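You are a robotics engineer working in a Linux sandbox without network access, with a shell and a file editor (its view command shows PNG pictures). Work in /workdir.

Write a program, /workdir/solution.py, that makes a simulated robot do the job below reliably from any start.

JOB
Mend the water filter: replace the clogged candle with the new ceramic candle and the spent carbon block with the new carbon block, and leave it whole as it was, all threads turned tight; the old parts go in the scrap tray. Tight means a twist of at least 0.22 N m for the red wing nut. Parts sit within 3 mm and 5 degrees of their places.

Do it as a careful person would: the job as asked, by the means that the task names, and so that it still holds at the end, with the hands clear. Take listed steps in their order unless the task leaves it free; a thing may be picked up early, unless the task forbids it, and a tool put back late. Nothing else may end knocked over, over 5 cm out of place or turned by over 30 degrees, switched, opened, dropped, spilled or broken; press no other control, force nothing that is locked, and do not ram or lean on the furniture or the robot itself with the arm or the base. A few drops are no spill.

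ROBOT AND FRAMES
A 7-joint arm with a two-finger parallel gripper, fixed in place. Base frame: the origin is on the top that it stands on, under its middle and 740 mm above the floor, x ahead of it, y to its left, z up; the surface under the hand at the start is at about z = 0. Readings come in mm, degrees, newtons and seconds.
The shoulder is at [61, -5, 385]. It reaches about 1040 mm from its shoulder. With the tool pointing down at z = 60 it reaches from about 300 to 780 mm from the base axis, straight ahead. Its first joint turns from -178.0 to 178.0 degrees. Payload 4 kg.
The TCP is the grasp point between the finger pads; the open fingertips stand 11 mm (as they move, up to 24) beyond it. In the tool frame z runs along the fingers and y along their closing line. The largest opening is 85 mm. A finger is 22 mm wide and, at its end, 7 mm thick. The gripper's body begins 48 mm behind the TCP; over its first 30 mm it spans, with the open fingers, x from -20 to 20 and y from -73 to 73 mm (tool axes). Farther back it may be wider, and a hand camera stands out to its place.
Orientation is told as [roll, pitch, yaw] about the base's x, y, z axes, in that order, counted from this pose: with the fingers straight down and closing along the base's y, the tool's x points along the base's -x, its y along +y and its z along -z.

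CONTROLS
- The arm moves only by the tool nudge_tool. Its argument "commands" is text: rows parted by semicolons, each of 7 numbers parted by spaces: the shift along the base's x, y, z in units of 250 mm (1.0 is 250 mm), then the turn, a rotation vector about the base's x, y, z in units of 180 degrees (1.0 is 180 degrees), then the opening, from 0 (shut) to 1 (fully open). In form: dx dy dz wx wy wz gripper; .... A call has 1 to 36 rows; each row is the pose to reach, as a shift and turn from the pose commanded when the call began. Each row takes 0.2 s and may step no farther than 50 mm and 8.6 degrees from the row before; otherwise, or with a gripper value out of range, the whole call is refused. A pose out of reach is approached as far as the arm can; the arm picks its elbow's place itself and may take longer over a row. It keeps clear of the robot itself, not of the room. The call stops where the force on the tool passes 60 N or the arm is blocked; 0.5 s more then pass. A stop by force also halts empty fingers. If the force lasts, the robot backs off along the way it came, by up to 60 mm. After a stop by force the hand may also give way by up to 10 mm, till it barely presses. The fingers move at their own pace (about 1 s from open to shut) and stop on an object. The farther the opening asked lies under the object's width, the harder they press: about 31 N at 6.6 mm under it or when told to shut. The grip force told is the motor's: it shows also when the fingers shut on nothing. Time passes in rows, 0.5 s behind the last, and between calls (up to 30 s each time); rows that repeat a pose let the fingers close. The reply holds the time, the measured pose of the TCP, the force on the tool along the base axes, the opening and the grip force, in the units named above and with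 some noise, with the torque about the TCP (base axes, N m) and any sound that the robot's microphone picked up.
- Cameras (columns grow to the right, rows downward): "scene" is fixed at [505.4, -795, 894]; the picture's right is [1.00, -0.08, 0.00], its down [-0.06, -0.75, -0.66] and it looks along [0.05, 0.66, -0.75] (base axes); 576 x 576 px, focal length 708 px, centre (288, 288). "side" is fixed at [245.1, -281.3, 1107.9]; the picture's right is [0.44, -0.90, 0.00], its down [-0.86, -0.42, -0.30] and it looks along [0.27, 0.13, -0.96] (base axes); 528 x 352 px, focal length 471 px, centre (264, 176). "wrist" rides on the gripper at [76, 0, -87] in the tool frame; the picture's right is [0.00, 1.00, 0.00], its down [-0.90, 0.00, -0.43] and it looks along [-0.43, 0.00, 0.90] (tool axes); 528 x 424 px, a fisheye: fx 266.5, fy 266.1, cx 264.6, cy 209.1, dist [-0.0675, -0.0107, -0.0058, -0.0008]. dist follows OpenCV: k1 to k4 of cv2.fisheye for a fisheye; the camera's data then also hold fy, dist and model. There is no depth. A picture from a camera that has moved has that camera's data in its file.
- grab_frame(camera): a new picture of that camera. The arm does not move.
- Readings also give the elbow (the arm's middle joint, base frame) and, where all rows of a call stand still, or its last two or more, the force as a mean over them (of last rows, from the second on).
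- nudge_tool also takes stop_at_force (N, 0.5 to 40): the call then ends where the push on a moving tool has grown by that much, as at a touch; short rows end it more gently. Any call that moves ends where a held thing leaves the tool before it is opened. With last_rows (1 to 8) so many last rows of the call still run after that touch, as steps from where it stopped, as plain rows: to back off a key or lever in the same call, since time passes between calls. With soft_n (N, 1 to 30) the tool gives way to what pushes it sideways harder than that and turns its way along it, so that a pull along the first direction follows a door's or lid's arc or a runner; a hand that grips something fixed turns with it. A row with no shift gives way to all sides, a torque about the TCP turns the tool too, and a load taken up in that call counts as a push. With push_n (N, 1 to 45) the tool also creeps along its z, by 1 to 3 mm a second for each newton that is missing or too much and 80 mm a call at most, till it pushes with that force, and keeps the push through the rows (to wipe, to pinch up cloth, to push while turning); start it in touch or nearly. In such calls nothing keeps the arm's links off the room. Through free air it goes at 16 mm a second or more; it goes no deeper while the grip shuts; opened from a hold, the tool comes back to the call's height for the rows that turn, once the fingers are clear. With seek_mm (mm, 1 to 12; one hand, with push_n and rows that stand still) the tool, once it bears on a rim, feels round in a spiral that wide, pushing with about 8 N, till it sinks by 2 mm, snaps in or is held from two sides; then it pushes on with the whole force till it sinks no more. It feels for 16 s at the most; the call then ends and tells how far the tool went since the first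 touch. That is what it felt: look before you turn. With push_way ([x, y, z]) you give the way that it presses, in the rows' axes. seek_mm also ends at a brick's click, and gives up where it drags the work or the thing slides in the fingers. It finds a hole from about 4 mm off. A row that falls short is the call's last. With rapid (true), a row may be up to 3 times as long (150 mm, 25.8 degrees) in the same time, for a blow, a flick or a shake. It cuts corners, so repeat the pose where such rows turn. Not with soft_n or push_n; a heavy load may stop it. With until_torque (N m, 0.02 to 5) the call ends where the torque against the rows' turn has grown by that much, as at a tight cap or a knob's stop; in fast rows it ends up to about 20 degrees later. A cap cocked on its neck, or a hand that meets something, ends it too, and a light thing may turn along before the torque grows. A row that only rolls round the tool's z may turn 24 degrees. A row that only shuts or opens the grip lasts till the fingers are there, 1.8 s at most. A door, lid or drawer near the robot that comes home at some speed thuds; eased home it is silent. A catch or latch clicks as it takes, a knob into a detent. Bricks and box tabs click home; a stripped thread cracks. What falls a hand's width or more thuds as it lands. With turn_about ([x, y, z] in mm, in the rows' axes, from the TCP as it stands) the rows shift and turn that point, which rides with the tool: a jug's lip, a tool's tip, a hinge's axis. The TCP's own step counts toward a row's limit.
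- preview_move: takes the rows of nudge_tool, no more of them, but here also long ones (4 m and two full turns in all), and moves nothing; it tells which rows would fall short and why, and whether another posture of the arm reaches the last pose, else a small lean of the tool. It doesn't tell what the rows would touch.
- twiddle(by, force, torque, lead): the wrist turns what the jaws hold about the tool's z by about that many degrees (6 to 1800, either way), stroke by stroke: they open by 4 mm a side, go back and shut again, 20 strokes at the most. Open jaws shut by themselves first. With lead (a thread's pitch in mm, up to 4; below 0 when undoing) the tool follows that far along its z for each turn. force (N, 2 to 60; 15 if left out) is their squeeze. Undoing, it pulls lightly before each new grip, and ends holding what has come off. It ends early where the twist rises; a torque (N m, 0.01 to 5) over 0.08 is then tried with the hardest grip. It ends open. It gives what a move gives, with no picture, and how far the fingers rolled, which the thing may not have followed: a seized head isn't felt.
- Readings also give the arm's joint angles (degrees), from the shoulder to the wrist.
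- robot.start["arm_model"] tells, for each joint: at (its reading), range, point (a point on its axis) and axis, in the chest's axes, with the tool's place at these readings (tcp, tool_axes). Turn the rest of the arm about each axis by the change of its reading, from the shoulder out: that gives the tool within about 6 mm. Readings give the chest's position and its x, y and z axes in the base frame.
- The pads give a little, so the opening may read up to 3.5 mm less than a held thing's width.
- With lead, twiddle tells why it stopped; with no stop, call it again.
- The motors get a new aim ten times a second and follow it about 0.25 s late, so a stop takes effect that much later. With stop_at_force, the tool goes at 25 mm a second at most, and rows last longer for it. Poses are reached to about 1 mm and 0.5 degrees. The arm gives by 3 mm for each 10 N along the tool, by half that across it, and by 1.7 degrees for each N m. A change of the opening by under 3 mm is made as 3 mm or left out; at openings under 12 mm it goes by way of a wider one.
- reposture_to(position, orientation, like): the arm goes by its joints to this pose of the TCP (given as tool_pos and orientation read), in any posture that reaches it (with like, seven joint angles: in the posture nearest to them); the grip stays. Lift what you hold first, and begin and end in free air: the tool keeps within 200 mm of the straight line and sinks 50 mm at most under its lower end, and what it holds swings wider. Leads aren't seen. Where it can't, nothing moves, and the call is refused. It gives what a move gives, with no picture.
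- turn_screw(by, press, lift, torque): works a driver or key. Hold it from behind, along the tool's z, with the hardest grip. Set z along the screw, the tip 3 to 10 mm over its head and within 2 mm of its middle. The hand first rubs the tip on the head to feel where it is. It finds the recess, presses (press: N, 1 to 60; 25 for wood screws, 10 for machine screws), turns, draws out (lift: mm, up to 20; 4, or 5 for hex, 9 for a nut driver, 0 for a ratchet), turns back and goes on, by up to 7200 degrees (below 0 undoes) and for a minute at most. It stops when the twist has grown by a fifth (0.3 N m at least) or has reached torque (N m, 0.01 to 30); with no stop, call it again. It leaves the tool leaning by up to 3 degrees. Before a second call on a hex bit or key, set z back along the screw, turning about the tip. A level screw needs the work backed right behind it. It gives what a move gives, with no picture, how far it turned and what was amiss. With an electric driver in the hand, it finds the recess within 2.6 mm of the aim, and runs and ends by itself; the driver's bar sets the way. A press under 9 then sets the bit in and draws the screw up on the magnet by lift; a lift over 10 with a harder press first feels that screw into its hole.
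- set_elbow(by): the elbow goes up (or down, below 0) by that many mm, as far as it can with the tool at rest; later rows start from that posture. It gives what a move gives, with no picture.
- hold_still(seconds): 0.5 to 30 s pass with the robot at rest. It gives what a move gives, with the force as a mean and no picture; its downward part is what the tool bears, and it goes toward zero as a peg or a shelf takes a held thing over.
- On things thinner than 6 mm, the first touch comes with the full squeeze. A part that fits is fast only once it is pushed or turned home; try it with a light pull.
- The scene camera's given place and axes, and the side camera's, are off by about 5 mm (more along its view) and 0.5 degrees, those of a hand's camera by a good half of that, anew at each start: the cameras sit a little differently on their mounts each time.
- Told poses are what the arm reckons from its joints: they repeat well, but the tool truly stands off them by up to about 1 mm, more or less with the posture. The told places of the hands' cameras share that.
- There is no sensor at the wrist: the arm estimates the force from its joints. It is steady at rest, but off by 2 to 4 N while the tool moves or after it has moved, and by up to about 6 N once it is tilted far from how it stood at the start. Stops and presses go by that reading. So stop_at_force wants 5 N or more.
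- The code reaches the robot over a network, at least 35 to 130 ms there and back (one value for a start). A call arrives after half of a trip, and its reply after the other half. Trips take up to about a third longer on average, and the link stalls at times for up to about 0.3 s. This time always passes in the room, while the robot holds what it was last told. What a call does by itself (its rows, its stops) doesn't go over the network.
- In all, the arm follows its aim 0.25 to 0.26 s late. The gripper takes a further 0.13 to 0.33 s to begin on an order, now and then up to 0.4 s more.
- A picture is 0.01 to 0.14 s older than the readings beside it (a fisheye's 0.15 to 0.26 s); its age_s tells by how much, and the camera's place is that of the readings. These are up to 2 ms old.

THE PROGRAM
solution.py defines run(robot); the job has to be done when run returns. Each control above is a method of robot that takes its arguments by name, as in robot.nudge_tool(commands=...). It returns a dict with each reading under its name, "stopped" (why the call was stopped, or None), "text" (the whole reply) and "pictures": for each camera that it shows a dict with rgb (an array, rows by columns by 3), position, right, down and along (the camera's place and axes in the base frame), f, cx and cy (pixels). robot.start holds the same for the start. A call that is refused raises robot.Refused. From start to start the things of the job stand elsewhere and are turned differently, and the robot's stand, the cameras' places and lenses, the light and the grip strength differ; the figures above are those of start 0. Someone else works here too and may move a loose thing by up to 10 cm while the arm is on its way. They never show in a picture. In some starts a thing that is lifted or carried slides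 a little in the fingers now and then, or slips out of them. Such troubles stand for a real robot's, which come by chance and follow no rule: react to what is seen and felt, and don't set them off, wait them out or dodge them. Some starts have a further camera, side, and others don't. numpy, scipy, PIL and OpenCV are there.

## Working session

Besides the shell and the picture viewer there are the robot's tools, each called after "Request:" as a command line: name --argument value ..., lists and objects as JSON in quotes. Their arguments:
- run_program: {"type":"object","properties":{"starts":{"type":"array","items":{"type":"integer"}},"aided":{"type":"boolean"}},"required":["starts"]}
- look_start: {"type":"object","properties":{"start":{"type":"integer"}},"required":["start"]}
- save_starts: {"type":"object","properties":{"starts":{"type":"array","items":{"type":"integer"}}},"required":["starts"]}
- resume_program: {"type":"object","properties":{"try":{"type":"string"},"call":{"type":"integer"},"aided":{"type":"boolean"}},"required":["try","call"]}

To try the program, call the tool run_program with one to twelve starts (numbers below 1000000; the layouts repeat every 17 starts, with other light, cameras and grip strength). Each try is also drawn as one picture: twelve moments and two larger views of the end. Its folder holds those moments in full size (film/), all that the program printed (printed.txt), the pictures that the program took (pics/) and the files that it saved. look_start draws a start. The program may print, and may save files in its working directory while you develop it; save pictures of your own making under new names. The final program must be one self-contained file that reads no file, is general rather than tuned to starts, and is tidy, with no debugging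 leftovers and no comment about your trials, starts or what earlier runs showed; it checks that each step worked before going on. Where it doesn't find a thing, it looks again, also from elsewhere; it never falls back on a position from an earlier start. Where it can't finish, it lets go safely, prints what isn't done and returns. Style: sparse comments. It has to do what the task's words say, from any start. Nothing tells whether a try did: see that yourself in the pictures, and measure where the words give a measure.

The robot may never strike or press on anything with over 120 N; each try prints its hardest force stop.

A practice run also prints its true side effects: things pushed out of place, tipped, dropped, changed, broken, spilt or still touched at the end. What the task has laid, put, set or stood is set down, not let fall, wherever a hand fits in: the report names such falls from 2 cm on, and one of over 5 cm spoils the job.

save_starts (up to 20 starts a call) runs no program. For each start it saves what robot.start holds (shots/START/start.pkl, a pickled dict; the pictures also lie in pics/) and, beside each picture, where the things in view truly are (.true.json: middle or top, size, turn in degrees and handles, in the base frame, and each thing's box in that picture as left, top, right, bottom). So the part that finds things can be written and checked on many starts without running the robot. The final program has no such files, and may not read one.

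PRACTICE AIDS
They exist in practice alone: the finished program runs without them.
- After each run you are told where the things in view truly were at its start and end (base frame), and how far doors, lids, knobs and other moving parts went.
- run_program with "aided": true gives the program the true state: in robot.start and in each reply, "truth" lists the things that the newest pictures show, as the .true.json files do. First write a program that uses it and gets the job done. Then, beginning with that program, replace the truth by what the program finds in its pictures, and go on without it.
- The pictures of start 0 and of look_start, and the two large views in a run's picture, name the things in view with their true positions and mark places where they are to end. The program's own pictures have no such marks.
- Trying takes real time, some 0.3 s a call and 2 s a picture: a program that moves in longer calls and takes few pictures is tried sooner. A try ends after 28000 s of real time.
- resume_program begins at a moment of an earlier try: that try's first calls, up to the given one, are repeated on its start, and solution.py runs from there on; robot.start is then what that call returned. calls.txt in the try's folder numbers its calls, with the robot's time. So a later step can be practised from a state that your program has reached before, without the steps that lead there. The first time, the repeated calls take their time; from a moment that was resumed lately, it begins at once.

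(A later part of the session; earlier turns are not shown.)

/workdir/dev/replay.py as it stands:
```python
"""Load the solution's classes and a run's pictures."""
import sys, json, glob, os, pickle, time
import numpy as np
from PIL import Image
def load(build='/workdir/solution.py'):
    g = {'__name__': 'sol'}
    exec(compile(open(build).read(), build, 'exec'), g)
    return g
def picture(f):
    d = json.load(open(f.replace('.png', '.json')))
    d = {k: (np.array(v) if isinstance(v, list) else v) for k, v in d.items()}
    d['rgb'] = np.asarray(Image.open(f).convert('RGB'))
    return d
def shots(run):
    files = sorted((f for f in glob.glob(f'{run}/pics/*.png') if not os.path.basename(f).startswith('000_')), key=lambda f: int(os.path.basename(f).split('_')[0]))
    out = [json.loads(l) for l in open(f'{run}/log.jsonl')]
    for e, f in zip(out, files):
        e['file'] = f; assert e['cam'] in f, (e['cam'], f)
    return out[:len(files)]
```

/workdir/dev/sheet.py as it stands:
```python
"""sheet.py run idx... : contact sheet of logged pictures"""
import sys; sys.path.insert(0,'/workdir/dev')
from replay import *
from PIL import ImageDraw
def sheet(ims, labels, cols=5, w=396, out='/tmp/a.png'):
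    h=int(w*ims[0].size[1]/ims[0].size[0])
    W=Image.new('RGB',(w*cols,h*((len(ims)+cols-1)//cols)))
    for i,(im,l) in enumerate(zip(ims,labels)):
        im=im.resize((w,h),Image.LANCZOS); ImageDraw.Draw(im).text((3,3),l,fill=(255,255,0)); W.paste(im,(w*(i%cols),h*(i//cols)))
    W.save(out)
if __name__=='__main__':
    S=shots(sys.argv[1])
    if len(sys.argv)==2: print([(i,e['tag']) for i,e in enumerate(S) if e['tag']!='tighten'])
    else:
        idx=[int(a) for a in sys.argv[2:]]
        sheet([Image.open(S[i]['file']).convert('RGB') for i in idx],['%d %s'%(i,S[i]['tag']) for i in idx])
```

Request:
run_program --starts '[20,49,50,58,60,61,63,64,66,67,69,74]' --aided true

```text
start 20: the program ran to its end; ended at 1069 s after 682 calls; force stops 0; side effects: none; picture: runs/023_start20/film.png
truly, at the start (base frame, mm): filter base middle [621.0, -186.0, 94.0], turned -36.0 degrees; new ceramic candle middle [442.0, -192.0, 55.0], turned 84.0 degrees; filter bell middle [564.0, -153.0, 98.0], turned -36.0 degrees; new carbon block middle [432.0, 121.0, 54.0], turned -74.0 degrees; filter bell middle [657.0, -220.0, 98.0], turned -36.0 degrees; clamp bar middle [610.0, -187.0, 163.0], turned -36.0 degrees; red wing nut middle [610.0, -187.0, 178.0], turned -36.0 degrees; clogged candle middle [564.0, -153.0, 85.0], turned -36.0 degrees; spent carbon block middle [657.0, -220.0, 84.0], turned -36.0 degrees; twin scrap top [792.0, -410.0, 4.0], turned -45.0 degrees; leaflet middle [589.0, 225.0, 133.0], turned -35.0 degrees
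truly, at the end (base frame, mm): filter base middle [621.0, -186.0, 94.0], turned -36.0 degrees; new ceramic candle middle [564.0, -153.0, 85.0], turned 109.0 degrees; filter bell middle [564.0, -154.0, 98.0], turned -36.0 degrees; new carbon block middle [657.0, -220.0, 84.0], turned 25.0 degrees; filter bell middle [657.0, -220.0, 97.0], turned -39.0 degrees; clamp bar middle [611.0, -187.0, 163.0], turned -36.0 degrees; red wing nut middle [610.0, -187.0, 178.0], turned -110.0 degrees; clogged candle middle [751.0, -367.0, 59.0], turned -60.0 degrees; spent carbon block middle [825.0, -442.0, 58.0], turned -141.0 degrees; twin scrap top [792.0, -410.0, 4.0], turned -45.0 degrees; scrap tray middle [792.0, -410.0, 18.0], turned -45.0 degrees
[282] Setback: the spent carbon block hangs too loosely.
[381] Setback: the carbon block's bell slipped out.
[682] The filter is mended.
sim 1069 s, real 1336 s

start 49: the program ran to its end; ended at 883 s after 599 calls; force stops 0; side effects: none; picture: runs/023_start49/film.png
truly, at the start (base frame, mm): filter base middle [136.0, -313.0, 94.0], turned -91.0 degrees; new ceramic candle middle [252.0, -144.0, 55.0], turned -149.0 degrees; filter bell middle [131.0, -247.0, 98.0], turned -91.0 degrees; new carbon block middle [319.0, -489.0, 54.0], turned 159.0 degrees; filter bell middle [129.0, -361.0, 98.0], turned -91.0 degrees; clamp bar middle [130.0, -304.0, 163.0], turned -91.0 degrees; red wing nut middle [130.0, -304.0, 178.0], turned -91.0 degrees; clogged candle middle [131.0, -247.0, 85.0], turned -91.0 degrees; spent carbon block middle [129.0, -361.0, 84.0], turned -91.0 degrees; twin scrap top [220.0, -650.0, 4.0], turned -90.0 degrees; leaflet middle [581.0, -178.0, 133.0], turned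 -92.0 degrees
truly, at the end (base frame, mm): filter base middle [136.0, -313.0, 94.0], turned -91.0 degrees; new ceramic candle middle [130.0, -247.0, 85.0], turned 180.0 degrees; filter bell middle [130.0, -248.0, 98.0], turned -91.0 degrees; new carbon block middle [129.0, -361.0, 84.0], turned 173.0 degrees; filter bell middle [129.0, -361.0, 98.0], turned -91.0 degrees; clamp bar middle [129.0, -304.0, 163.0], turned -91.0 degrees; red wing nut middle [130.0, -304.0, 178.0], turned -139.0 degrees; clogged candle middle [221.0, -605.0, 59.0], turned -105.0 degrees; spent carbon block middle [222.0, -696.0, 58.0], turned 0.0 degrees; twin scrap top [220.0, -650.0, 4.0], turned -90.0 degrees; scrap tray middle [220.0, -650.0, 18.0], turned -90.0 degrees
[599] The filter is mended.
sim 883 s, real 1131 s

start 50: the program ran to its end; ended at 931 s after 625 calls; force stops 0; side effects: none; picture: runs/023_start50/film.png
truly, at the start (base frame, mm): filter base middle [359.0, 366.0, 94.0], turned 105.0 degrees; new ceramic candle middle [135.0, 294.0, 55.0], turned 173.0 degrees; filter bell middle [382.0, 304.0, 98.0], turned 105.0 degrees; new carbon block middle [249.0, 132.0, 54.0], turned -55.0 degrees; filter bell middle [352.0, 414.0, 98.0], turned 105.0 degrees; clamp bar middle [367.0, 359.0, 163.0], turned 105.0 degrees; red wing nut middle [367.0, 359.0, 178.0], turned 105.0 degrees; clogged candle middle [382.0, 304.0, 85.0], turned 105.0 degrees; spent carbon block middle [352.0, 414.0, 84.0], turned 105.0 degrees; twin scrap top [516.0, 615.0, 4.0], turned 45.0 degrees; leaflet middle [-87.0, 417.0, 133.0], turned 49.0 degrees
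truly, at the end (base frame, mm): filter base middle [359.0, 366.0, 94.0], turned 105.0 degrees; new ceramic candle middle [382.0, 304.0, 85.0], turned 174.0 degrees; filter bell middle [383.0, 304.0, 98.0], turned 101.0 degrees; new carbon block middle [352.0, 414.0, 84.0], turned 65.0 degrees; filter bell middle [352.0, 415.0, 97.0], turned 105.0 degrees; clamp bar middle [368.0, 359.0, 163.0], turned 105.0 degrees; red wing nut middle [367.0, 359.0, 178.0], turned 47.0 degrees; clogged candle middle [473.0, 573.0, 59.0], turned 105.0 degrees; spent carbon block middle [547.0, 648.0, 58.0], turned -165.0 degrees; twin scrap top [516.0, 615.0, 4.0], turned 45.0 degrees; scrap tray middle [516.0, 615.0, 18.0], turned 45.0 degrees
[624] The filter is mended.
sim 931 s, real 1213 s

start 58: the program ran to its end; ended at 963 s after 625 calls; force stops 0; side effects: none; picture: runs/023_start58/film.png
truly, at the start (base frame, mm): filter base middle [289.0, -276.0, 94.0], turned -16.0 degrees; new ceramic candle middle [190.0, -108.0, 20.0], turned -91.0 degrees; filter bell middle [224.0, -264.0, 98.0], turned -16.0 degrees; new carbon block middle [454.0, -105.0, 54.0], turned 19.0 degrees; filter bell middle [333.0, -296.0, 98.0], turned -16.0 degrees; clamp bar middle [279.0, -280.0, 163.0], turned -16.0 degrees; red wing nut middle [279.0, -280.0, 178.0], turned -16.0 degrees; clogged candle middle [224.0, -264.0, 85.0], turned -16.0 degrees; spent carbon block middle [333.0, -296.0, 84.0], turned -16.0 degrees; twin scrap top [615.0, -375.0, 4.0], turned -45.0 degrees
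truly, at the end (base frame, mm): filter base middle [289.0, -276.0, 94.0], turned -16.0 degrees; new ceramic candle middle [224.0, -264.0, 85.0], turned -31.0 degrees; filter bell middle [224.0, -264.0, 98.0], turned -17.0 degrees; new carbon block middle [334.0, -296.0, 84.0], turned -132.0 degrees; filter bell middle [333.0, -296.0, 97.0], turned -16.0 degrees; clamp bar middle [279.0, -280.0, 163.0], turned -16.0 degrees; red wing nut middle [279.0, -280.0, 178.0], turned -74.0 degrees; clogged candle middle [583.0, -341.0, 59.0], turned 0.0 degrees; spent carbon block middle [648.0, -406.0, 58.0], turned 60.0 degrees; twin scrap top [615.0, -375.0, 4.0], turned -45.0 degrees; scrap tray middle [615.0, -375.0, 18.0], turned -45.0 degrees
[625] The filter is mended.
sim 963 s, real 1225 s

start 60: the program ran to its end; ended at 556 s after 332 calls; force stops 0; side effects: none; picture: runs/023_start60/film.png
truly, at the start (base frame, mm): filter base middle [602.0, -131.0, 94.0], turned -42.0 degrees; new ceramic candle middle [464.0, 34.0, 55.0], turned -78.0 degrees; filter bell middle [550.0, -91.0, 98.0], turned -42.0 degrees; new carbon block middle [269.0, 73.0, 54.0], turned -68.0 degrees; filter bell middle [634.0, -168.0, 98.0], turned -42.0 degrees; clamp bar middle [592.0, -130.0, 163.0], turned -42.0 degrees; red wing nut middle [592.0, -130.0, 178.0], turned -42.0 degrees; clogged candle middle [550.0, -91.0, 85.0], turned -42.0 degrees; spent carbon block middle [634.0, -168.0, 84.0], turned -42.0 degrees; twin scrap top [757.0, -375.0, 4.0], turned -45.0 degrees; leaflet middle [559.0, 317.0, 133.0], turned -41.0 degrees
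truly, at the end (base frame, mm): filter base middle [602.0, -131.0, 94.0], turned -42.0 degrees; new ceramic candle middle [565.0, -137.0, 60.0], turned 157.0 degrees; filter bell middle [381.0, -160.0, 68.0], turned -60.0 degrees; new carbon block middle [269.0, 73.0, 54.0], turned -68.0 degrees; filter bell middle [581.0, -300.0, 68.0], turned -64.0 degrees; clamp bar middle [521.0, -381.0, 6.0], turned -60.0 degrees; red wing nut middle [460.0, -259.0, 9.0], turned -60.0 degrees; clogged candle middle [725.0, -342.0, 59.0], turned -60.0 degrees; spent carbon block middle [634.0, -168.0, 84.0], turned -42.0 degrees; twin scrap top [757.0, -375.0, 4.0], turned -45.0 degrees; leaflet middle [559.0, 317.0, 133.0], turned -41.0 degrees
[247] Setback: the new candle slipped out.
[332] Stopped: the new candle cannot be reached. Not done: fit the new candle; scrap the spent carbon block; fit the new carbon block; put back the candle's bell; put back the carbon block's bell; put back the clamp bar; put back the wing nut; tighten the wing nut; check the result.
sim 556 s, real 687 s

start 61: the program ran to its end; ended at 1113 s after 664 calls; force stops 0; side effects: none; picture: runs/023_start61/film.png
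truly, at the start (base frame, mm): filter base middle [684.0, -229.0, 94.0], turned 101.0 degrees; new ceramic candle middle [782.0, -567.0, 55.0], turned -72.0 degrees; filter bell middle [703.0, -292.0, 98.0], turned 101.0 degrees; new carbon block middle [893.0, -419.0, 54.0], turned -97.0 degrees; filter bell middle [681.0, -180.0, 98.0], turned 101.0 degrees; clamp bar middle [692.0, -236.0, 163.0], turned 101.0 degrees; red wing nut middle [692.0, -236.0, 178.0], turned 101.0 degrees; clogged candle middle [703.0, -292.0, 85.0], turned 101.0 degrees; spent carbon block middle [681.0, -180.0, 84.0], turned 101.0 degrees; twin scrap top [375.0, 21.0, 4.0], turned 135.0 degrees
truly, at the end (base frame, mm): filter base middle [684.0, -229.0, 94.0], turned 101.0 degrees; new ceramic candle middle [702.0, -292.0, 85.0], turned -121.0 degrees; filter bell middle [703.0, -292.0, 98.0], turned 100.0 degrees; new carbon block middle [681.0, -179.0, 84.0], turned 139.0 degrees; filter bell middle [682.0, -180.0, 97.0], turned 101.0 degrees; clamp bar middle [693.0, -236.0, 163.0], turned 101.0 degrees; red wing nut middle [692.0, -236.0, 178.0], turned 37.0 degrees; clogged candle middle [406.0, -12.0, 59.0], turned 45.0 degrees; spent carbon block middle [342.0, 51.0, 58.0], turned 135.0 degrees; twin scrap top [375.0, 21.0, 4.0], turned 135.0 degrees; scrap tray middle [375.0, 21.0, 18.0], turned 135.0 degrees
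[663] The filter is mended.
sim 1112 s, real 1379 s

start 63: the program ran to its end; ended at 963 s after 654 calls; force stops 0; side effects: none; picture: runs/023_start63/film.png
truly, at the start (base frame, mm): filter base middle [447.0, -164.0, 94.0], turned -41.0 degrees; new ceramic candle middle [248.0, 8.0, 55.0], turned 77.0 degrees; filter bell middle [393.0, -126.0, 98.0], turned -41.0 degrees; new carbon block middle [210.0, 106.0, 54.0], turned -139.0 degrees; filter bell middle [480.0, -201.0, 98.0], turned -41.0 degrees; clamp bar middle [436.0, -163.0, 163.0], turned -41.0 degrees; red wing nut middle [436.0, -163.0, 178.0], turned -41.0 degrees; clogged candle middle [393.0, -126.0, 85.0], turned -41.0 degrees; spent carbon block middle [480.0, -201.0, 84.0], turned -41.0 degrees; twin scrap top [651.0, -410.0, 4.0], turned -45.0 degrees; scrap tray middle [651.0, -410.0, 18.0], turned -45.0 degrees
truly, at the end (base frame, mm): filter base middle [447.0, -164.0, 94.0], turned -41.0 degrees; new ceramic candle middle [393.0, -126.0, 85.0], turned 171.0 degrees; filter bell middle [394.0, -126.0, 98.0], turned -41.0 degrees; new carbon block middle [479.0, -201.0, 84.0], turned -125.0 degrees; filter bell middle [480.0, -201.0, 97.0], turned -41.0 degrees; clamp bar middle [436.0, -163.0, 163.0], turned -41.0 degrees; red wing nut middle [436.0, -163.0, 178.0], turned -113.0 degrees; clogged candle middle [619.0, -377.0, 59.0], turned -60.0 degrees; spent carbon block middle [683.0, -441.0, 58.0], turned 60.0 degrees; twin scrap top [651.0, -410.0, 4.0], turned -45.0 degrees; scrap tray middle [651.0, -410.0, 18.0], turned -45.0 degrees
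[654] The filter is mended.
sim 962 s, real 1273 s

start 64: the program ran to its end; ended at 939 s after 650 calls; force stops 0; side effects: none; picture: runs/023_start64/film.png
truly, at the start (base frame, mm): filter base middle [432.0, -96.0, 94.0], turned -22.0 degrees; new ceramic candle middle [154.0, 56.0, 55.0], turned 129.0 degrees; filter bell middle [369.0, -77.0, 98.0], turned -22.0 degrees; new carbon block middle [306.0, 103.0, 54.0], turned -123.0 degrees; filter bell middle [475.0, -120.0, 98.0], turned -22.0 degrees; clamp bar middle [422.0, -98.0, 163.0], turned -22.0 degrees; red wing nut middle [422.0, -98.0, 178.0], turned -22.0 degrees; clogged candle middle [369.0, -77.0, 85.0], turned -22.0 degrees; spent carbon block middle [475.0, -120.0, 84.0], turned -22.0 degrees; twin scrap top [615.0, -375.0, 4.0], turned -45.0 degrees
truly, at the end (base frame, mm): filter base middle [432.0, -96.0, 94.0], turned -22.0 degrees; new ceramic candle middle [368.0, -77.0, 85.0], turned 137.0 degrees; filter bell middle [368.0, -78.0, 98.0], turned -22.0 degrees; new carbon block middle [474.0, -120.0, 84.0], turned -54.0 degrees; filter bell middle [474.0, -120.0, 97.0], turned -22.0 degrees; clamp bar middle [421.0, -99.0, 163.0], turned -22.0 degrees; red wing nut middle [422.0, -98.0, 178.0], turned -87.0 degrees; clogged candle middle [583.0, -343.0, 59.0], turned -45.0 degrees; spent carbon block middle [648.0, -406.0, 58.0], turned 45.0 degrees; twin scrap top [615.0, -375.0, 4.0], turned -45.0 degrees; scrap tray middle [615.0, -375.0, 18.0], turned -45.0 degrees
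[650] The filter is mended.
sim 939 s, real 1200 s

start 66: the program ran to its end; ended at 945 s after 622 calls; force stops 0; side effects: none; picture: runs/023_start66/film.png
truly, at the start (base frame, mm): filter base middle [136.0, -313.0, 94.0], turned -91.0 degrees; new ceramic candle middle [252.0, -144.0, 55.0], turned -149.0 degrees; filter bell middle [131.0, -247.0, 98.0], turned -91.0 degrees; new carbon block middle [319.0, -489.0, 54.0], turned 159.0 degrees; filter bell middle [129.0, -361.0, 98.0], turned -91.0 degrees; clamp bar middle [130.0, -304.0, 163.0], turned -91.0 degrees; red wing nut middle [130.0, -304.0, 178.0], turned -91.0 degrees; clogged candle middle [131.0, -247.0, 85.0], turned -91.0 degrees; spent carbon block middle [129.0, -361.0, 84.0], turned -91.0 degrees; twin scrap top [220.0, -650.0, 4.0], turned -90.0 degrees; scrap tray middle [220.0, -650.0, 18.0], turned -90.0 degrees
truly, at the end (base frame, mm): filter base middle [136.0, -313.0, 94.0], turned -91.0 degrees; new ceramic candle middle [131.0, -247.0, 85.0], turned 180.0 degrees; filter bell middle [131.0, -248.0, 98.0], turned -91.0 degrees; new carbon block middle [129.0, -361.0, 84.0], turned 172.0 degrees; filter bell middle [129.0, -361.0, 97.0], turned -91.0 degrees; clamp bar middle [130.0, -305.0, 163.0], turned -91.0 degrees; red wing nut middle [130.0, -304.0, 178.0], turned -157.0 degrees; clogged candle middle [221.0, -605.0, 59.0], turned -102.0 degrees; spent carbon block middle [222.0, -696.0, 58.0], turned 0.0 degrees; twin scrap top [220.0, -650.0, 4.0], turned -90.0 degrees; scrap tray middle [220.0, -650.0, 18.0], turned -90.0 degrees
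[120] Setback: the wing nut slipped out.
[622] The filter is mended.
sim 945 s, real 1228 s

start 67: the program ran to its end; ended at 918 s after 598 calls; force stops 0; side effects: none; picture: runs/023_start67/film.png
truly, at the start (base frame, mm): filter base middle [359.0, 366.0, 94.0], turned 105.0 degrees; new ceramic candle middle [135.0, 294.0, 55.0], turned 173.0 degrees; filter bell middle [382.0, 304.0, 98.0], turned 105.0 degrees; new carbon block middle [249.0, 132.0, 54.0], turned -55.0 degrees; filter bell middle [352.0, 414.0, 98.0], turned 105.0 degrees; clamp bar middle [367.0, 359.0, 163.0], turned 105.0 degrees; red wing nut middle [367.0, 359.0, 178.0], turned 105.0 degrees; clogged candle middle [382.0, 304.0, 85.0], turned 105.0 degrees; spent carbon block middle [352.0, 414.0, 84.0], turned 105.0 degrees; twin scrap top [516.0, 615.0, 4.0], turned 45.0 degrees
truly, at the end (base frame, mm): filter base middle [359.0, 366.0, 94.0], turned 105.0 degrees; new ceramic candle middle [382.0, 304.0, 85.0], turned 173.0 degrees; filter bell middle [382.0, 305.0, 98.0], turned 101.0 degrees; new carbon block middle [352.0, 414.0, 84.0], turned 65.0 degrees; filter bell middle [352.0, 414.0, 97.0], turned 110.0 degrees; clamp bar middle [367.0, 360.0, 163.0], turned 105.0 degrees; red wing nut middle [367.0, 359.0, 178.0], turned 48.0 degrees; clogged candle middle [473.0, 573.0, 59.0], turned 90.0 degrees; spent carbon block middle [548.0, 649.0, 58.0], turned -165.0 degrees; twin scrap top [516.0, 615.0, 4.0], turned 45.0 degrees; scrap tray middle [516.0, 615.0, 18.0], turned 45.0 degrees
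[597] The filter is mended.
sim 917 s, real 1209 s

start 69: the program ran to its end; ended at 901 s after 615 calls; force stops 0; side effects: none; picture: runs/023_start69/film.png
truly, at the start (base frame, mm): filter base middle [347.0, -154.0, 94.0], turned -35.0 degrees; new ceramic candle middle [224.0, 13.0, 55.0], turned 37.0 degrees; filter bell middle [290.0, -121.0, 98.0], turned -35.0 degrees; new carbon block middle [238.0, 229.0, 54.0], turned 27.0 degrees; filter bell middle [383.0, -187.0, 98.0], turned -35.0 degrees; clamp bar middle [337.0, -154.0, 163.0], turned -35.0 degrees; red wing nut middle [337.0, -154.0, 178.0], turned -35.0 degrees; clogged candle middle [290.0, -121.0, 85.0], turned -35.0 degrees; spent carbon block middle [383.0, -187.0, 84.0], turned -35.0 degrees; twin scrap top [615.0, -304.0, 4.0], turned -45.0 degrees
truly, at the end (base frame, mm): filter base middle [347.0, -154.0, 94.0], turned -36.0 degrees; new ceramic candle middle [290.0, -121.0, 85.0], turned 106.0 degrees; filter bell middle [290.0, -121.0, 98.0], turned -36.0 degrees; new carbon block middle [382.0, -187.0, 84.0], turned -84.0 degrees; filter bell middle [383.0, -188.0, 97.0], turned -36.0 degrees; clamp bar middle [337.0, -155.0, 163.0], turned -35.0 degrees; red wing nut middle [337.0, -154.0, 178.0], turned -91.0 degrees; clogged candle middle [584.0, -272.0, 59.0], turned -45.0 degrees; spent carbon block middle [646.0, -338.0, 58.0], turned -150.0 degrees; twin scrap top [615.0, -304.0, 4.0], turned -45.0 degrees; scrap tray middle [615.0, -304.0, 18.0], turned -45.0 degrees
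[615] The filter is mended.
sim 901 s, real 1192 s

start 74: the program ran to its end; ended at 975 s after 628 calls; force stops 0; side effects: none; picture: runs/023_start74/film.png
truly, at the start (base frame, mm): filter base middle [408.0, -102.0, 94.0], turned -48.0 degrees; new ceramic candle middle [296.0, 157.0, 55.0], turned 168.0 degrees; filter bell middle [359.0, -58.0, 98.0], turned -48.0 degrees; new carbon block middle [244.0, 44.0, 54.0], turned -165.0 degrees; filter bell middle [435.0, -143.0, 98.0], turned -48.0 degrees; clamp bar middle [397.0, -100.0, 163.0], turned -48.0 degrees; red wing nut middle [397.0, -100.0, 178.0], turned -48.0 degrees; clogged candle middle [359.0, -58.0, 85.0], turned -48.0 degrees; spent carbon block middle [435.0, -143.0, 84.0], turned -48.0 degrees; twin scrap top [651.0, -269.0, 4.0], turned -45.0 degrees
truly, at the end (base frame, mm): filter base middle [407.0, -102.0, 94.0], turned -48.0 degrees; new ceramic candle middle [359.0, -58.0, 85.0], turned 120.0 degrees; filter bell middle [360.0, -58.0, 98.0], turned -44.0 degrees; new carbon block middle [435.0, -143.0, 84.0], turned 177.0 degrees; filter bell middle [435.0, -143.0, 97.0], turned -49.0 degrees; clamp bar middle [398.0, -100.0, 163.0], turned -48.0 degrees; red wing nut middle [397.0, -100.0, 178.0], turned -109.0 degrees; clogged candle middle [684.0, -301.0, 59.0], turned -56.0 degrees; spent carbon block middle [620.0, -237.0, 58.0], turned -63.0 degrees; twin scrap top [651.0, -269.0, 4.0], turned -45.0 degrees; scrap tray middle [651.0, -269.0, 18.0], turned -45.0 degrees
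[628] The filter is mended.
sim 975 s, real 1227 s
```

```bash
cd /workdir; awk '$1>=222' runs/023_start60/debug.txt | cut -c1-220 | head -70; awk '$1>=236 && $1<=250' runs/023_start60/calls.log | cut -c1-220; python3 dev/sheet.py runs/023_start60 | cut -c1-3000
```

```text
 225  375      confirm scrap tray True 0.68 shift [-0.2, -0.0] err 1.3
 225  375    check_load scrap tray 0.22 [755.8, -374.4, 0.0] err 1.3 [724.0, -342.7, 58.7] err [-1.1, -0.6, -0.8] tilt 0/0 grip [-14.4, -0.1, 83.3]
 227  380    feel stop 5.6 above aim
 232  384      confirm scrap tray True 0.61 shift [0.1, 0.0] err 1.3
 232  384      confirm clogged candle True 0.71 shift [-0.8, 0.0] err [-0.8, -0.9, -0.5] tilt 0/0
 232  384    check clogged candle 0.78 [724.2, -342.9, 4.0] err [-0.8, -0.9, -0.5] tilt 0/0
 232  384  -> False
 232  384  carry clogged candle tray
 232  384  -> True
 232  384  carry new candle filter
 232  384    plan new candle filter ([463.5, 32.8, 84.0],[548.9, -91.5, 30.0],filter)
 237  393      confirm new candle True 0.65 shift [0.2, 0.1] err [-0.3, -1.1, -0.5] tilt 0/0
 237  393    check new candle 0.22 [463.7, 32.9, 0.0] err [-0.3, -1.1, -0.5] tilt 0/0
 241  397    confirm new candle True 0.67 shift [0.7, -0.1] err [0.4, -1.2, -0.5] tilt 0/0
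 246  402    check_load 0.00 [464.2, 32.4, 54.9] err [0.2, -0.6, -0.6] tilt 0/0 grip [0.6, 0.0, 84.0]
 247  405  Setback: the new candle slipped out.
 247  405  get_clear
 249  409  find new candle
 255  427    guesses new candle 2 [543.0, -91.5, 0.0]0 [546.5, -99.9, 30.0]0 [576.8, 180.6, 20.0]90
 255  427    examine new candle [543.0, -91.5, 0.0]
 258  436    -> (0.12,[549.1, -95.6, 0.0]) [550.2, -95.5, 78.3] err [-14.9, 41.7, 72.8] tilt 104/0
 258  436    examine new candle [546.5, -99.9, 30.0]
 261  438    -> (0.12,[557.8, -97.3, 30.0]) [550.2, -95.5, 78.3] err [-14.9, 41.7, 72.8] tilt 104/0
 261  438    examine new candle [576.8, 180.6, 20.0]
 267  453    -> (0.28,[585.7, 192.9, 20.0]) [550.2, -95.5, 78.3] err [-14.9, 41.7, 72.8] tilt 104/0
 287  479    guesses new candle 8 [543.4, -91.9, 0.0]0 [546.9, -100.7, 30.0]0 [1137.6, -18.8, 20.0]90
 287  479    examine new candle [543.4, -91.9, 0.0]
 290  493    -> (0.13,[549.0, -95.4, 0.0]) [550.2, -95.5, 78.3] err [-14.9, 41.7, 72.8] tilt 104/0
 290  493    examine new candle [546.9, -100.7, 30.0]
 294  496    -> (0.13,[558.0, -97.7, 30.0]) [550.2, -95.5, 78.3] err [-14.9, 41.7, 72.8] tilt 104/0
 294  496    examine new candle [1137.6, -18.8, 20.0]
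 301  504    -> (0.01,[1068.9, 62.8, 20.0]) [550.2, -95.5, 78.3] err [-14.9, 41.7, 72.8] tilt 104/0
 316  524    guesses new candle 12 [545.0, -93.6, 0.0]0 [576.1, -166.2, 0.0]0 [582.0, 189.5, 20.0]90
 316  524    examine new candle [545.0, -93.6, 0.0]
 320  535    -> (0.16,[549.6, -95.4, 0.0]) [550.2, -95.5, 78.3] err [-14.9, 41.7, 72.8] tilt 104/0
 320  535    examine new candle [576.1, -166.2, 0.0]
 324  539    -> (0.22,[583.7, -166.4, 0.0]) [550.2, -95.5, 78.3] err [-14.9, 41.7, 72.8] tilt 104/0
 324  539    examine new candle [582.0, 189.5, 20.0]
 331  554    -> (0.27,[585.3, 192.4, 20.0]) [550.2, -95.5, 78.3] err [-14.9, 41.7, 72.8] tilt 104/0
 331  554  -> None [585.7, 192.9, 20.0] err [61.5, 293.7, -40.0] tilt 104/90
 331  554  carry new candle filter
 331  554  get_clear
 332  556  Stopped: the new candle cannot be reached. Not done: fit the new candle; scrap the spent carbon block; fit the new carbon block; put back the candle's bell; put back the carbon block's bell; put back the clamp
236 hold_ 392.9 [463.3,32.6,138.7] [0.0,0.1,179.9] [1.2,1.6,1.5] [-0.25,0.08,0.13] 64.8 0.0 j=[4, 37, 0, 114, 0, 29, -5] 
238 nudge 393.8 [462.9,32.7,129.0] [0.0,0.0,179.9] [0.1,0.8,1.5] [-0.19,-0.18,0.01] 64.8 0.1 j=[4, 38, 0, 114, 0, 28, -5] 
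239 nudge 396.2 [463.6,32.8,83.8] [0.0,0.0,179.9] [0.3,0.4,1.5] [-0.23,-0.13,0.03] 64.8 0.2 j=[4, 44, 0, 115, 0, 21, -5] 
240 hold_ 397.2 [463.6,32.8,84.0] [0.0,0.1,179.9] [0.3,0.4,1.5] [-0.22,-0.13,0.02] 64.8 0.1 j=[4, 44, 0, 115, 0, 21, -5] 
242 nudge 398.8 [463.7,32.9,84.0] [0.0,0.1,179.9] [0.1,0.3,1.6] [-0.16,-0.13,0.03] 40.0 25.3 j=[4, 44, 0, 115, 0, 21, -5] 
243 nudge 400.4 [463.6,32.4,139.3] [0.0,0.1,179.9] [0.9,0.4,-0.7] [-0.18,0.09,0.05] 40.0 25.5 j=[4, 36, 0, 114, 0, 29, -5] 
244 hold_ 401.4 [463.5,32.4,138.8] [0.0,0.1,179.9] [0.9,0.4,-0.8] [-0.19,0.11,0.05] 40.0 25.6 j=[4, 37, 0, 114, 0, 29, -5] 
245 hold_ 402.5 [463.5,32.4,138.9] [0.0,0.1,179.9] [0.9,0.4,-0.8] [-0.18,0.1,0.04] 40.0 25.6 j=[4, 37, 0, 114, 0, 29, -5] 
247 repos 404.9 [549.3,-95.1,162.3] [0.1,0.3,167.0] [0.8,-4.3,3.9] [-0.32,0.16,0.0] 25.9 23.8 j=[-11, 42, 1, 95, 0, 44, -1] 
248 nudge 407.2 [549.3,-95.0,162.4] [0.2,0.2,167.0] [-0.9,0.4,1.3] [-0.07,-0.1,-0.02] 51.4 0.1 j=[-10, 42, 1, 95, 0, 44, -2] 
249 nudge 408.8 [548.2,-91.1,247.6] [0.2,0.3,167.0] [-1.0,0.2,-0.6] [-0.21,-0.21,-0.1] 51.4 0.0 j=[-10, 34, 1, 90, 0, 55, -2] 
250 repos 414.5 [556.5,-61.4,329.6] [-0.1,-0.1,79.0] [0.3,0.2,-1.2] [-0.13,-0.12,-0.04] 51.4 0.1 j=[-6, 29, 2, 82, -1, 69, -93] 
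[(0, ''), (1, ''), (2, ''), (3, ''), (4, ''), (5, ''), (6, ''), (7, ''), (8, ''), (9, ''), (10, 'examine scrap tray'), (11, 'examine new candle'), (12, 'examine new carbon block'), (13, 'check wing nut'), (14, 'check_load '), (15, 'check_load '), (16, 'check wing nut'), (17, 'check clamp bar'), (18, 'carry clamp bar'), (19, 'check_load '), (20, 'check_load '), (21, 'check clamp bar'), (22, "check candle's bell"), (23, "carry candle's bell"), (24, 'check_load '), (25, 'check_load '), (26, "check candle's bell"), (27, "check carbon block's bell"), (28, "carry carbon block's bell"), (29, 'check_load '), (30, 'check_load '), (31, "check carbon block's bell"), (32, 'check clogged candle'), (33, 'carry clogged candle'), (34, 'check_load '), (35, 'check_load scrap tray'), (36, 'check clogged candle'), (37, 'check new candle'), (38, 'carry new candle'), (39, 'check_load '), (40, 'find new candle'), (41, 'find new candle'), (42, 'examine new candle'), (43, 'examine new candle'), (44, 'examine new candle'), (45, 'examine new candle'), (46, 'find new candle'), (47, 'find new candle'), (48, 'find new candle'), (49, 'find new candle'), (50, 'find new candle'), (51, 'find new candle'), (52, 'examine new candle'), (53, 'examine new candle'), (54, 'examine new candle'), (55, 'examine new candle'), (56, 'find new candle'), (57, 'find new candle'), (58, 'find new candle'), (59, 'find new candle'), (60, 'find new candle'), (61, 'examine new candle'), (62, 'examine new candle'), (63, 'examine new candle'), (64, 'examine new candle')]
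```

View /workdir/runs/023_start60/film.png

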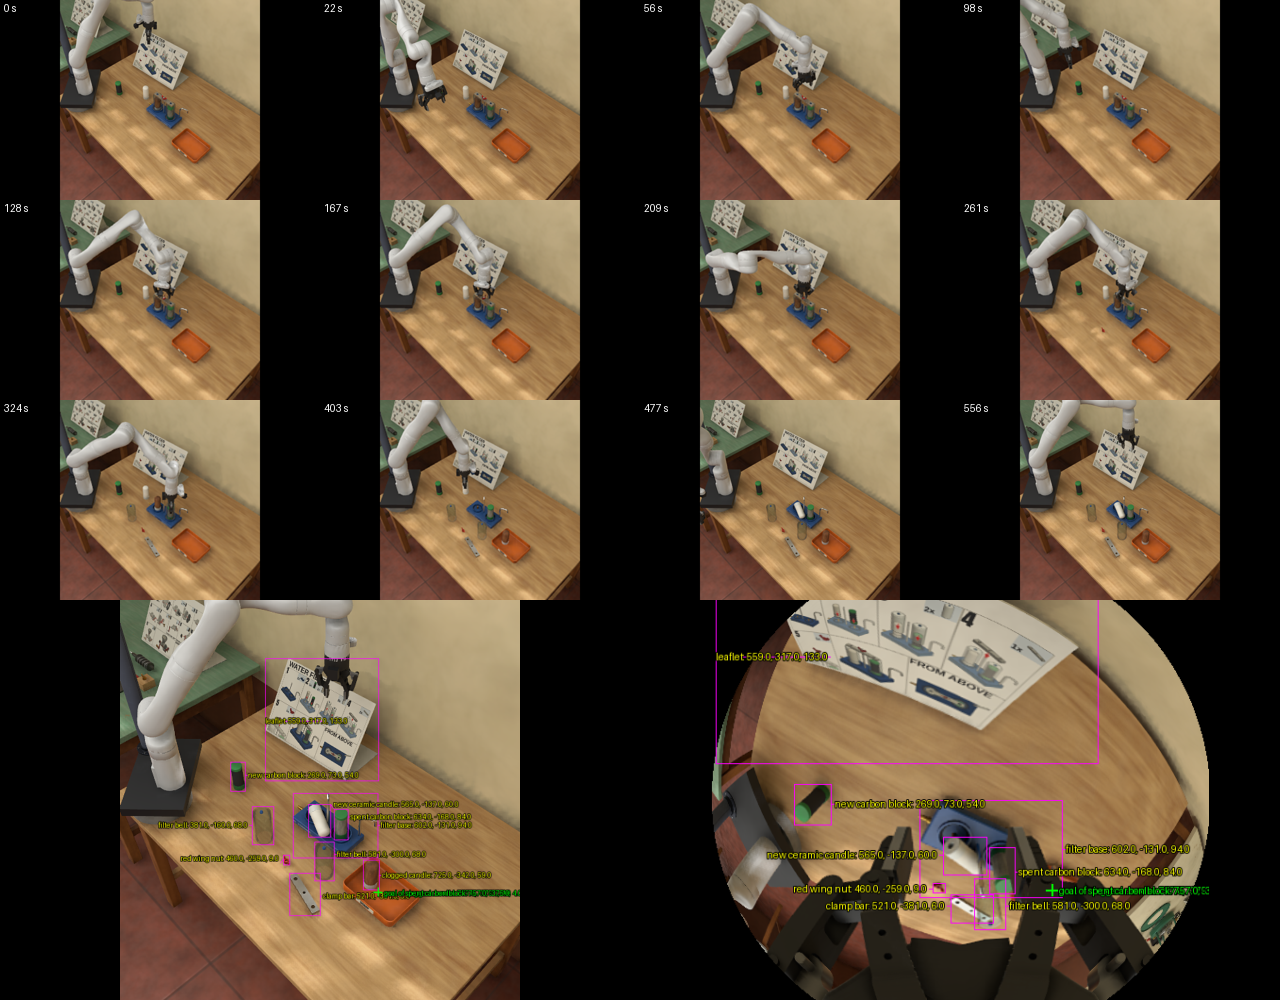

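```bash
cd /workdir; python3 dev/sheet.py runs/023_start60 39 40 41 42 43 44 45 52 53 62; for r in runs/02[0-3]_*; do grep -H "Setback" $r/debug.txt | cut -c1-120; done
```

```text
runs/022_start20/debug.txt: 306  477  Setback: the new carbon block slipped out.
runs/022_start20/debug.txt: 448  663  Setback: the carbon block's bell does not go into its seat.
runs/022_start50/debug.txt: 166  277  Setback: the candle's bell slipped out.
runs/022_start50/debug.txt: 191  324  Setback: the candle's bell slipped out.
runs/022_start50/debug.txt: 444  656  Setback: the candle's bell does not go into its seat.
runs/022_start50/debug.txt: 483  719  Setback: the candle's bell slipped out.
runs/022_start50/debug.txt: 637  931  Setback: the carbon block's bell does not go into its seat.
runs/022_start50/debug.txt: 708 1043  Setback: the clamp bar slipped out.
runs/023_start20/debug.txt: 282  467  Setback: the spent carbon block hangs too loosely.
runs/023_start20/debug.txt: 381  638  Setback: the carbon block's bell slipped out.
runs/023_start60/debug.txt: 247  405  Setback: the new candle slipped out.
runs/023_start66/debug.txt: 120  243  Setback: the wing nut slipped out.
```

View /tmp/a.png

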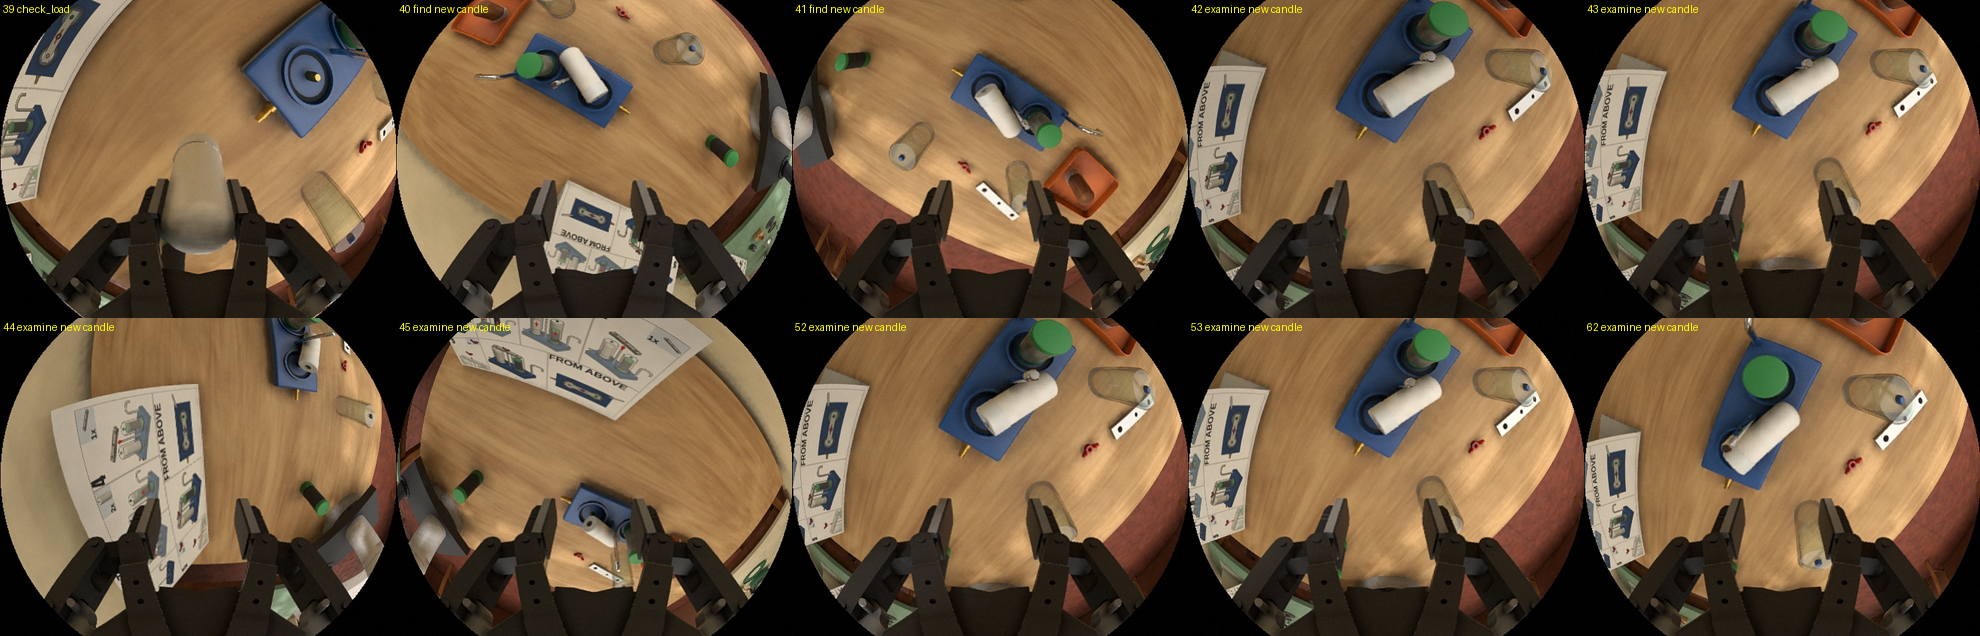

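```bash
cd /workdir; for x in "022_start20 306" "022_start50 166" "022_start50 191" "022_start50 483" "022_start50 708" "023_start20 381" "023_start66 120"; do set -- $x; echo "== $x"; awk -v n=$2 '$1>=n-4 && $1<=n' runs/$1/calls.log | cut -d' ' -f1-4,6,8-9 | cut -c1-120; awk -v n=$2 '$1>=n && $1<=n+70' runs/$1/debug.txt | grep -m1 -- "-> None" | cut -c1-150; done; awk '$1>=100 && $1<=150' runs/023_start66/debug.txt | cut -c1-170
```

```text
== 022_start20 306
302 nudge 472.4 [431.4,121.2,86.2] [1.5,0.7,1.7] 64.5 0.0
303 hold_ 473.5 [431.4,121.1,86.5] [1.6,1.0,1.7] 64.5 0.1
305 nudge 475.7 [431.4,121.1,86.5] [1.5,0.8,1.9] 40.9 39.0
306 nudge 477.2 [431.2,121.0,141.6] [1.7,-2.2,-1.8] 30.1 0.1
 322  507  -> None [434.1, 121.1, 0.0] err [0.1, 0.1, -0.5] tilt 0/0
== 022_start50 166
162 hold_ 271.9 [382.8,303.8,136.1] [1.7,0.2,1.4] 82.3 0.0
163 hold_ 272.9 [382.7,303.7,136.0] [1.8,0.2,1.4] 82.3 0.0
165 nudge 275.1 [382.8,303.8,136.1] [1.8,0.4,1.9] 59.3 42.0
166 nudge 277.2 [383.0,303.0,228.1] [0.4,-0.3,-0.7] 48.8 0.0
 181  310  -> None [384.0, 303.3, 30.0] err [1.0, -0.7, -0.5] tilt 0/0
== 022_start50 191
187 nudge 318.3 [383.9,303.1,136.3] [0.7,-0.6,1.4] 82.7 0.1
188 hold_ 319.3 [383.8,303.0,136.0] [0.9,-0.7,1.4] 82.7 0.0
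190 nudge 321.5 [383.7,303.0,136.2] [0.5,-0.8,1.4] 58.9 42.1
191 nudge 324.1 [384.3,303.0,250.5] [0.6,-0.8,-0.6] 38.2 1.0
 207  358  -> None [384.1, 303.4, 30.0] err [1.1, -1.6, -0.5] tilt 0/0
== 022_start50 483
479 hold_ 713.9 [200.7,338.8,105.5] [-0.4,-1.0,2.9] 82.7 0.1
480 hold_ 715.0 [200.6,338.8,105.4] [-0.2,-1.0,2.9] 82.7 0.0
482 nudge 717.0 [200.7,338.9,105.5] [-0.4,-1.3,3.4] 58.9 42.5
483 nudge 718.9 [200.0,338.8,160.7] [0.8,-1.5,0.7] 48.4 0.0
 537  810  -> None [194.0, 363.5, 0.0] err [1.0, -0.5, -0.5] tilt 0/0
== 022_start50 708
704 nudge 1038.5 [259.9,639.6,81.4] [0.8,0.8,-0.6] 26.1 44.0
705 hold_ 1039.5 [259.9,639.5,80.9] [0.8,0.7,-0.7] 26.1 43.8
706 hold_ 1040.5 [259.9,639.6,81.0] [0.8,0.6,-0.7] 26.1 43.8
708 nudge 1042.6 [259.7,639.3,176.7] [0.5,-0.7,1.6] 0.0 34.1
 723 1075  -> None [263.0, 641.2, 0.0] err [2.0, -0.8, 0.0] tilt 0/0
== 023_start20 381
377 hold_ 633.0 [580.6,-300.5,105.7] [0.3,-1.1,-0.9] 83.1 0.0
378 hold_ 634.0 [580.6,-300.4,105.5] [0.3,-0.8,-0.8] 83.1 0.0
380 nudge 636.3 [580.6,-300.4,105.7] [0.5,-0.9,-0.7] 59.5 38.9
381 nudge 638.2 [580.5,-299.9,159.9] [0.8,-0.8,-0.4] 15.2 0.6
 392  669  -> None [580.9, -300.7, 0.0] err [-0.1, 0.3, -0.5] tilt 0/0
== 023_start66 120
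116 hold_ 239.1 [320.1,-281.0,81.7] [1.6,1.5,0.8] 15.1 26.8
117 hold_ 240.1 [320.1,-281.0,81.7] [1.6,1.5,0.8] 15.1 27.0
119 nudge 241.2 [320.1,-281.0,81.7] [1.7,1.5,0.8] 15.1 26.9
120 nudge 242.8 [320.1,-280.8,53.5] [2.3,0.3,1.4] 0.0 19.4
 131  274  -> None [317.5, -281.9, 0.0] err [-0.5, 0.1, 0.0] tilt 0/0
 102  215      turn_nut 180.00 2.20 True nut z 176.00 hand z 202.70 twist 0.02 gap 15.1
 107  225      turn_nut 180.00 2.20 True nut z 176.00 hand z 203.90 twist 0.20 gap 15.1
 114  234      check_load 0.00 [129.6, -302.8, 214.7] err [-0.4, 1.2, -0.3] tilt 0/0 grip [-0.7, -0.0, 26.4]
 118  240    check_load None 0.00 [319.6, -280.4, 55.3] err [-0.4, 0.6, -0.7] tilt 0/0 grip [-0.7, -0.0, 26.4]
 120  243  Setback: the wing nut slipped out.
 120  243  get_clear
 122  247  find wing nut
 128  266    guesses wing nut 2 [318.2, -282.6, 0.0]0
 128  266    examine wing nut [318.2, -282.6, 0.0]
 131  274    -> (0.52,[317.5, -281.9, 0.0]) [319.6, -280.2, 27.1] err [1.6, 1.8, 27.1] tilt 0/0
 131  274  -> None [317.5, -281.9, 0.0] err [-0.5, 0.1, 0.0] tilt 0/0
 131  274  carry wing nut table
 131  274  -> True
 131  274  carry clamp bar table
 131  274    plan clamp bar table ([129.7, -303.7, 183.0],[40.0, -520.0, 0.0],table)
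 136  280      confirm filter base True 0.70 shift [-0.1, -0.3] 
 136  280      confirm clamp bar True 0.80 shift [-0.1, 0.2] err [-0.3, 0.3, -0.0] tilt 0/0
 136  280    check clamp bar 0.00 [129.7, -303.7, 157.0] err [-0.3, 0.3, -0.0] tilt 0/0
 140  285    confirm clamp bar True 0.74 shift [0.2, 0.3] err [-0.3, 0.3, -0.0] tilt 0/0
 145  291    check_load 0.00 [129.3, -303.4, 201.3] err [-0.7, -0.4, 0.3] tilt 0/0 grip [-0.0, 0.0, 26.0]
```

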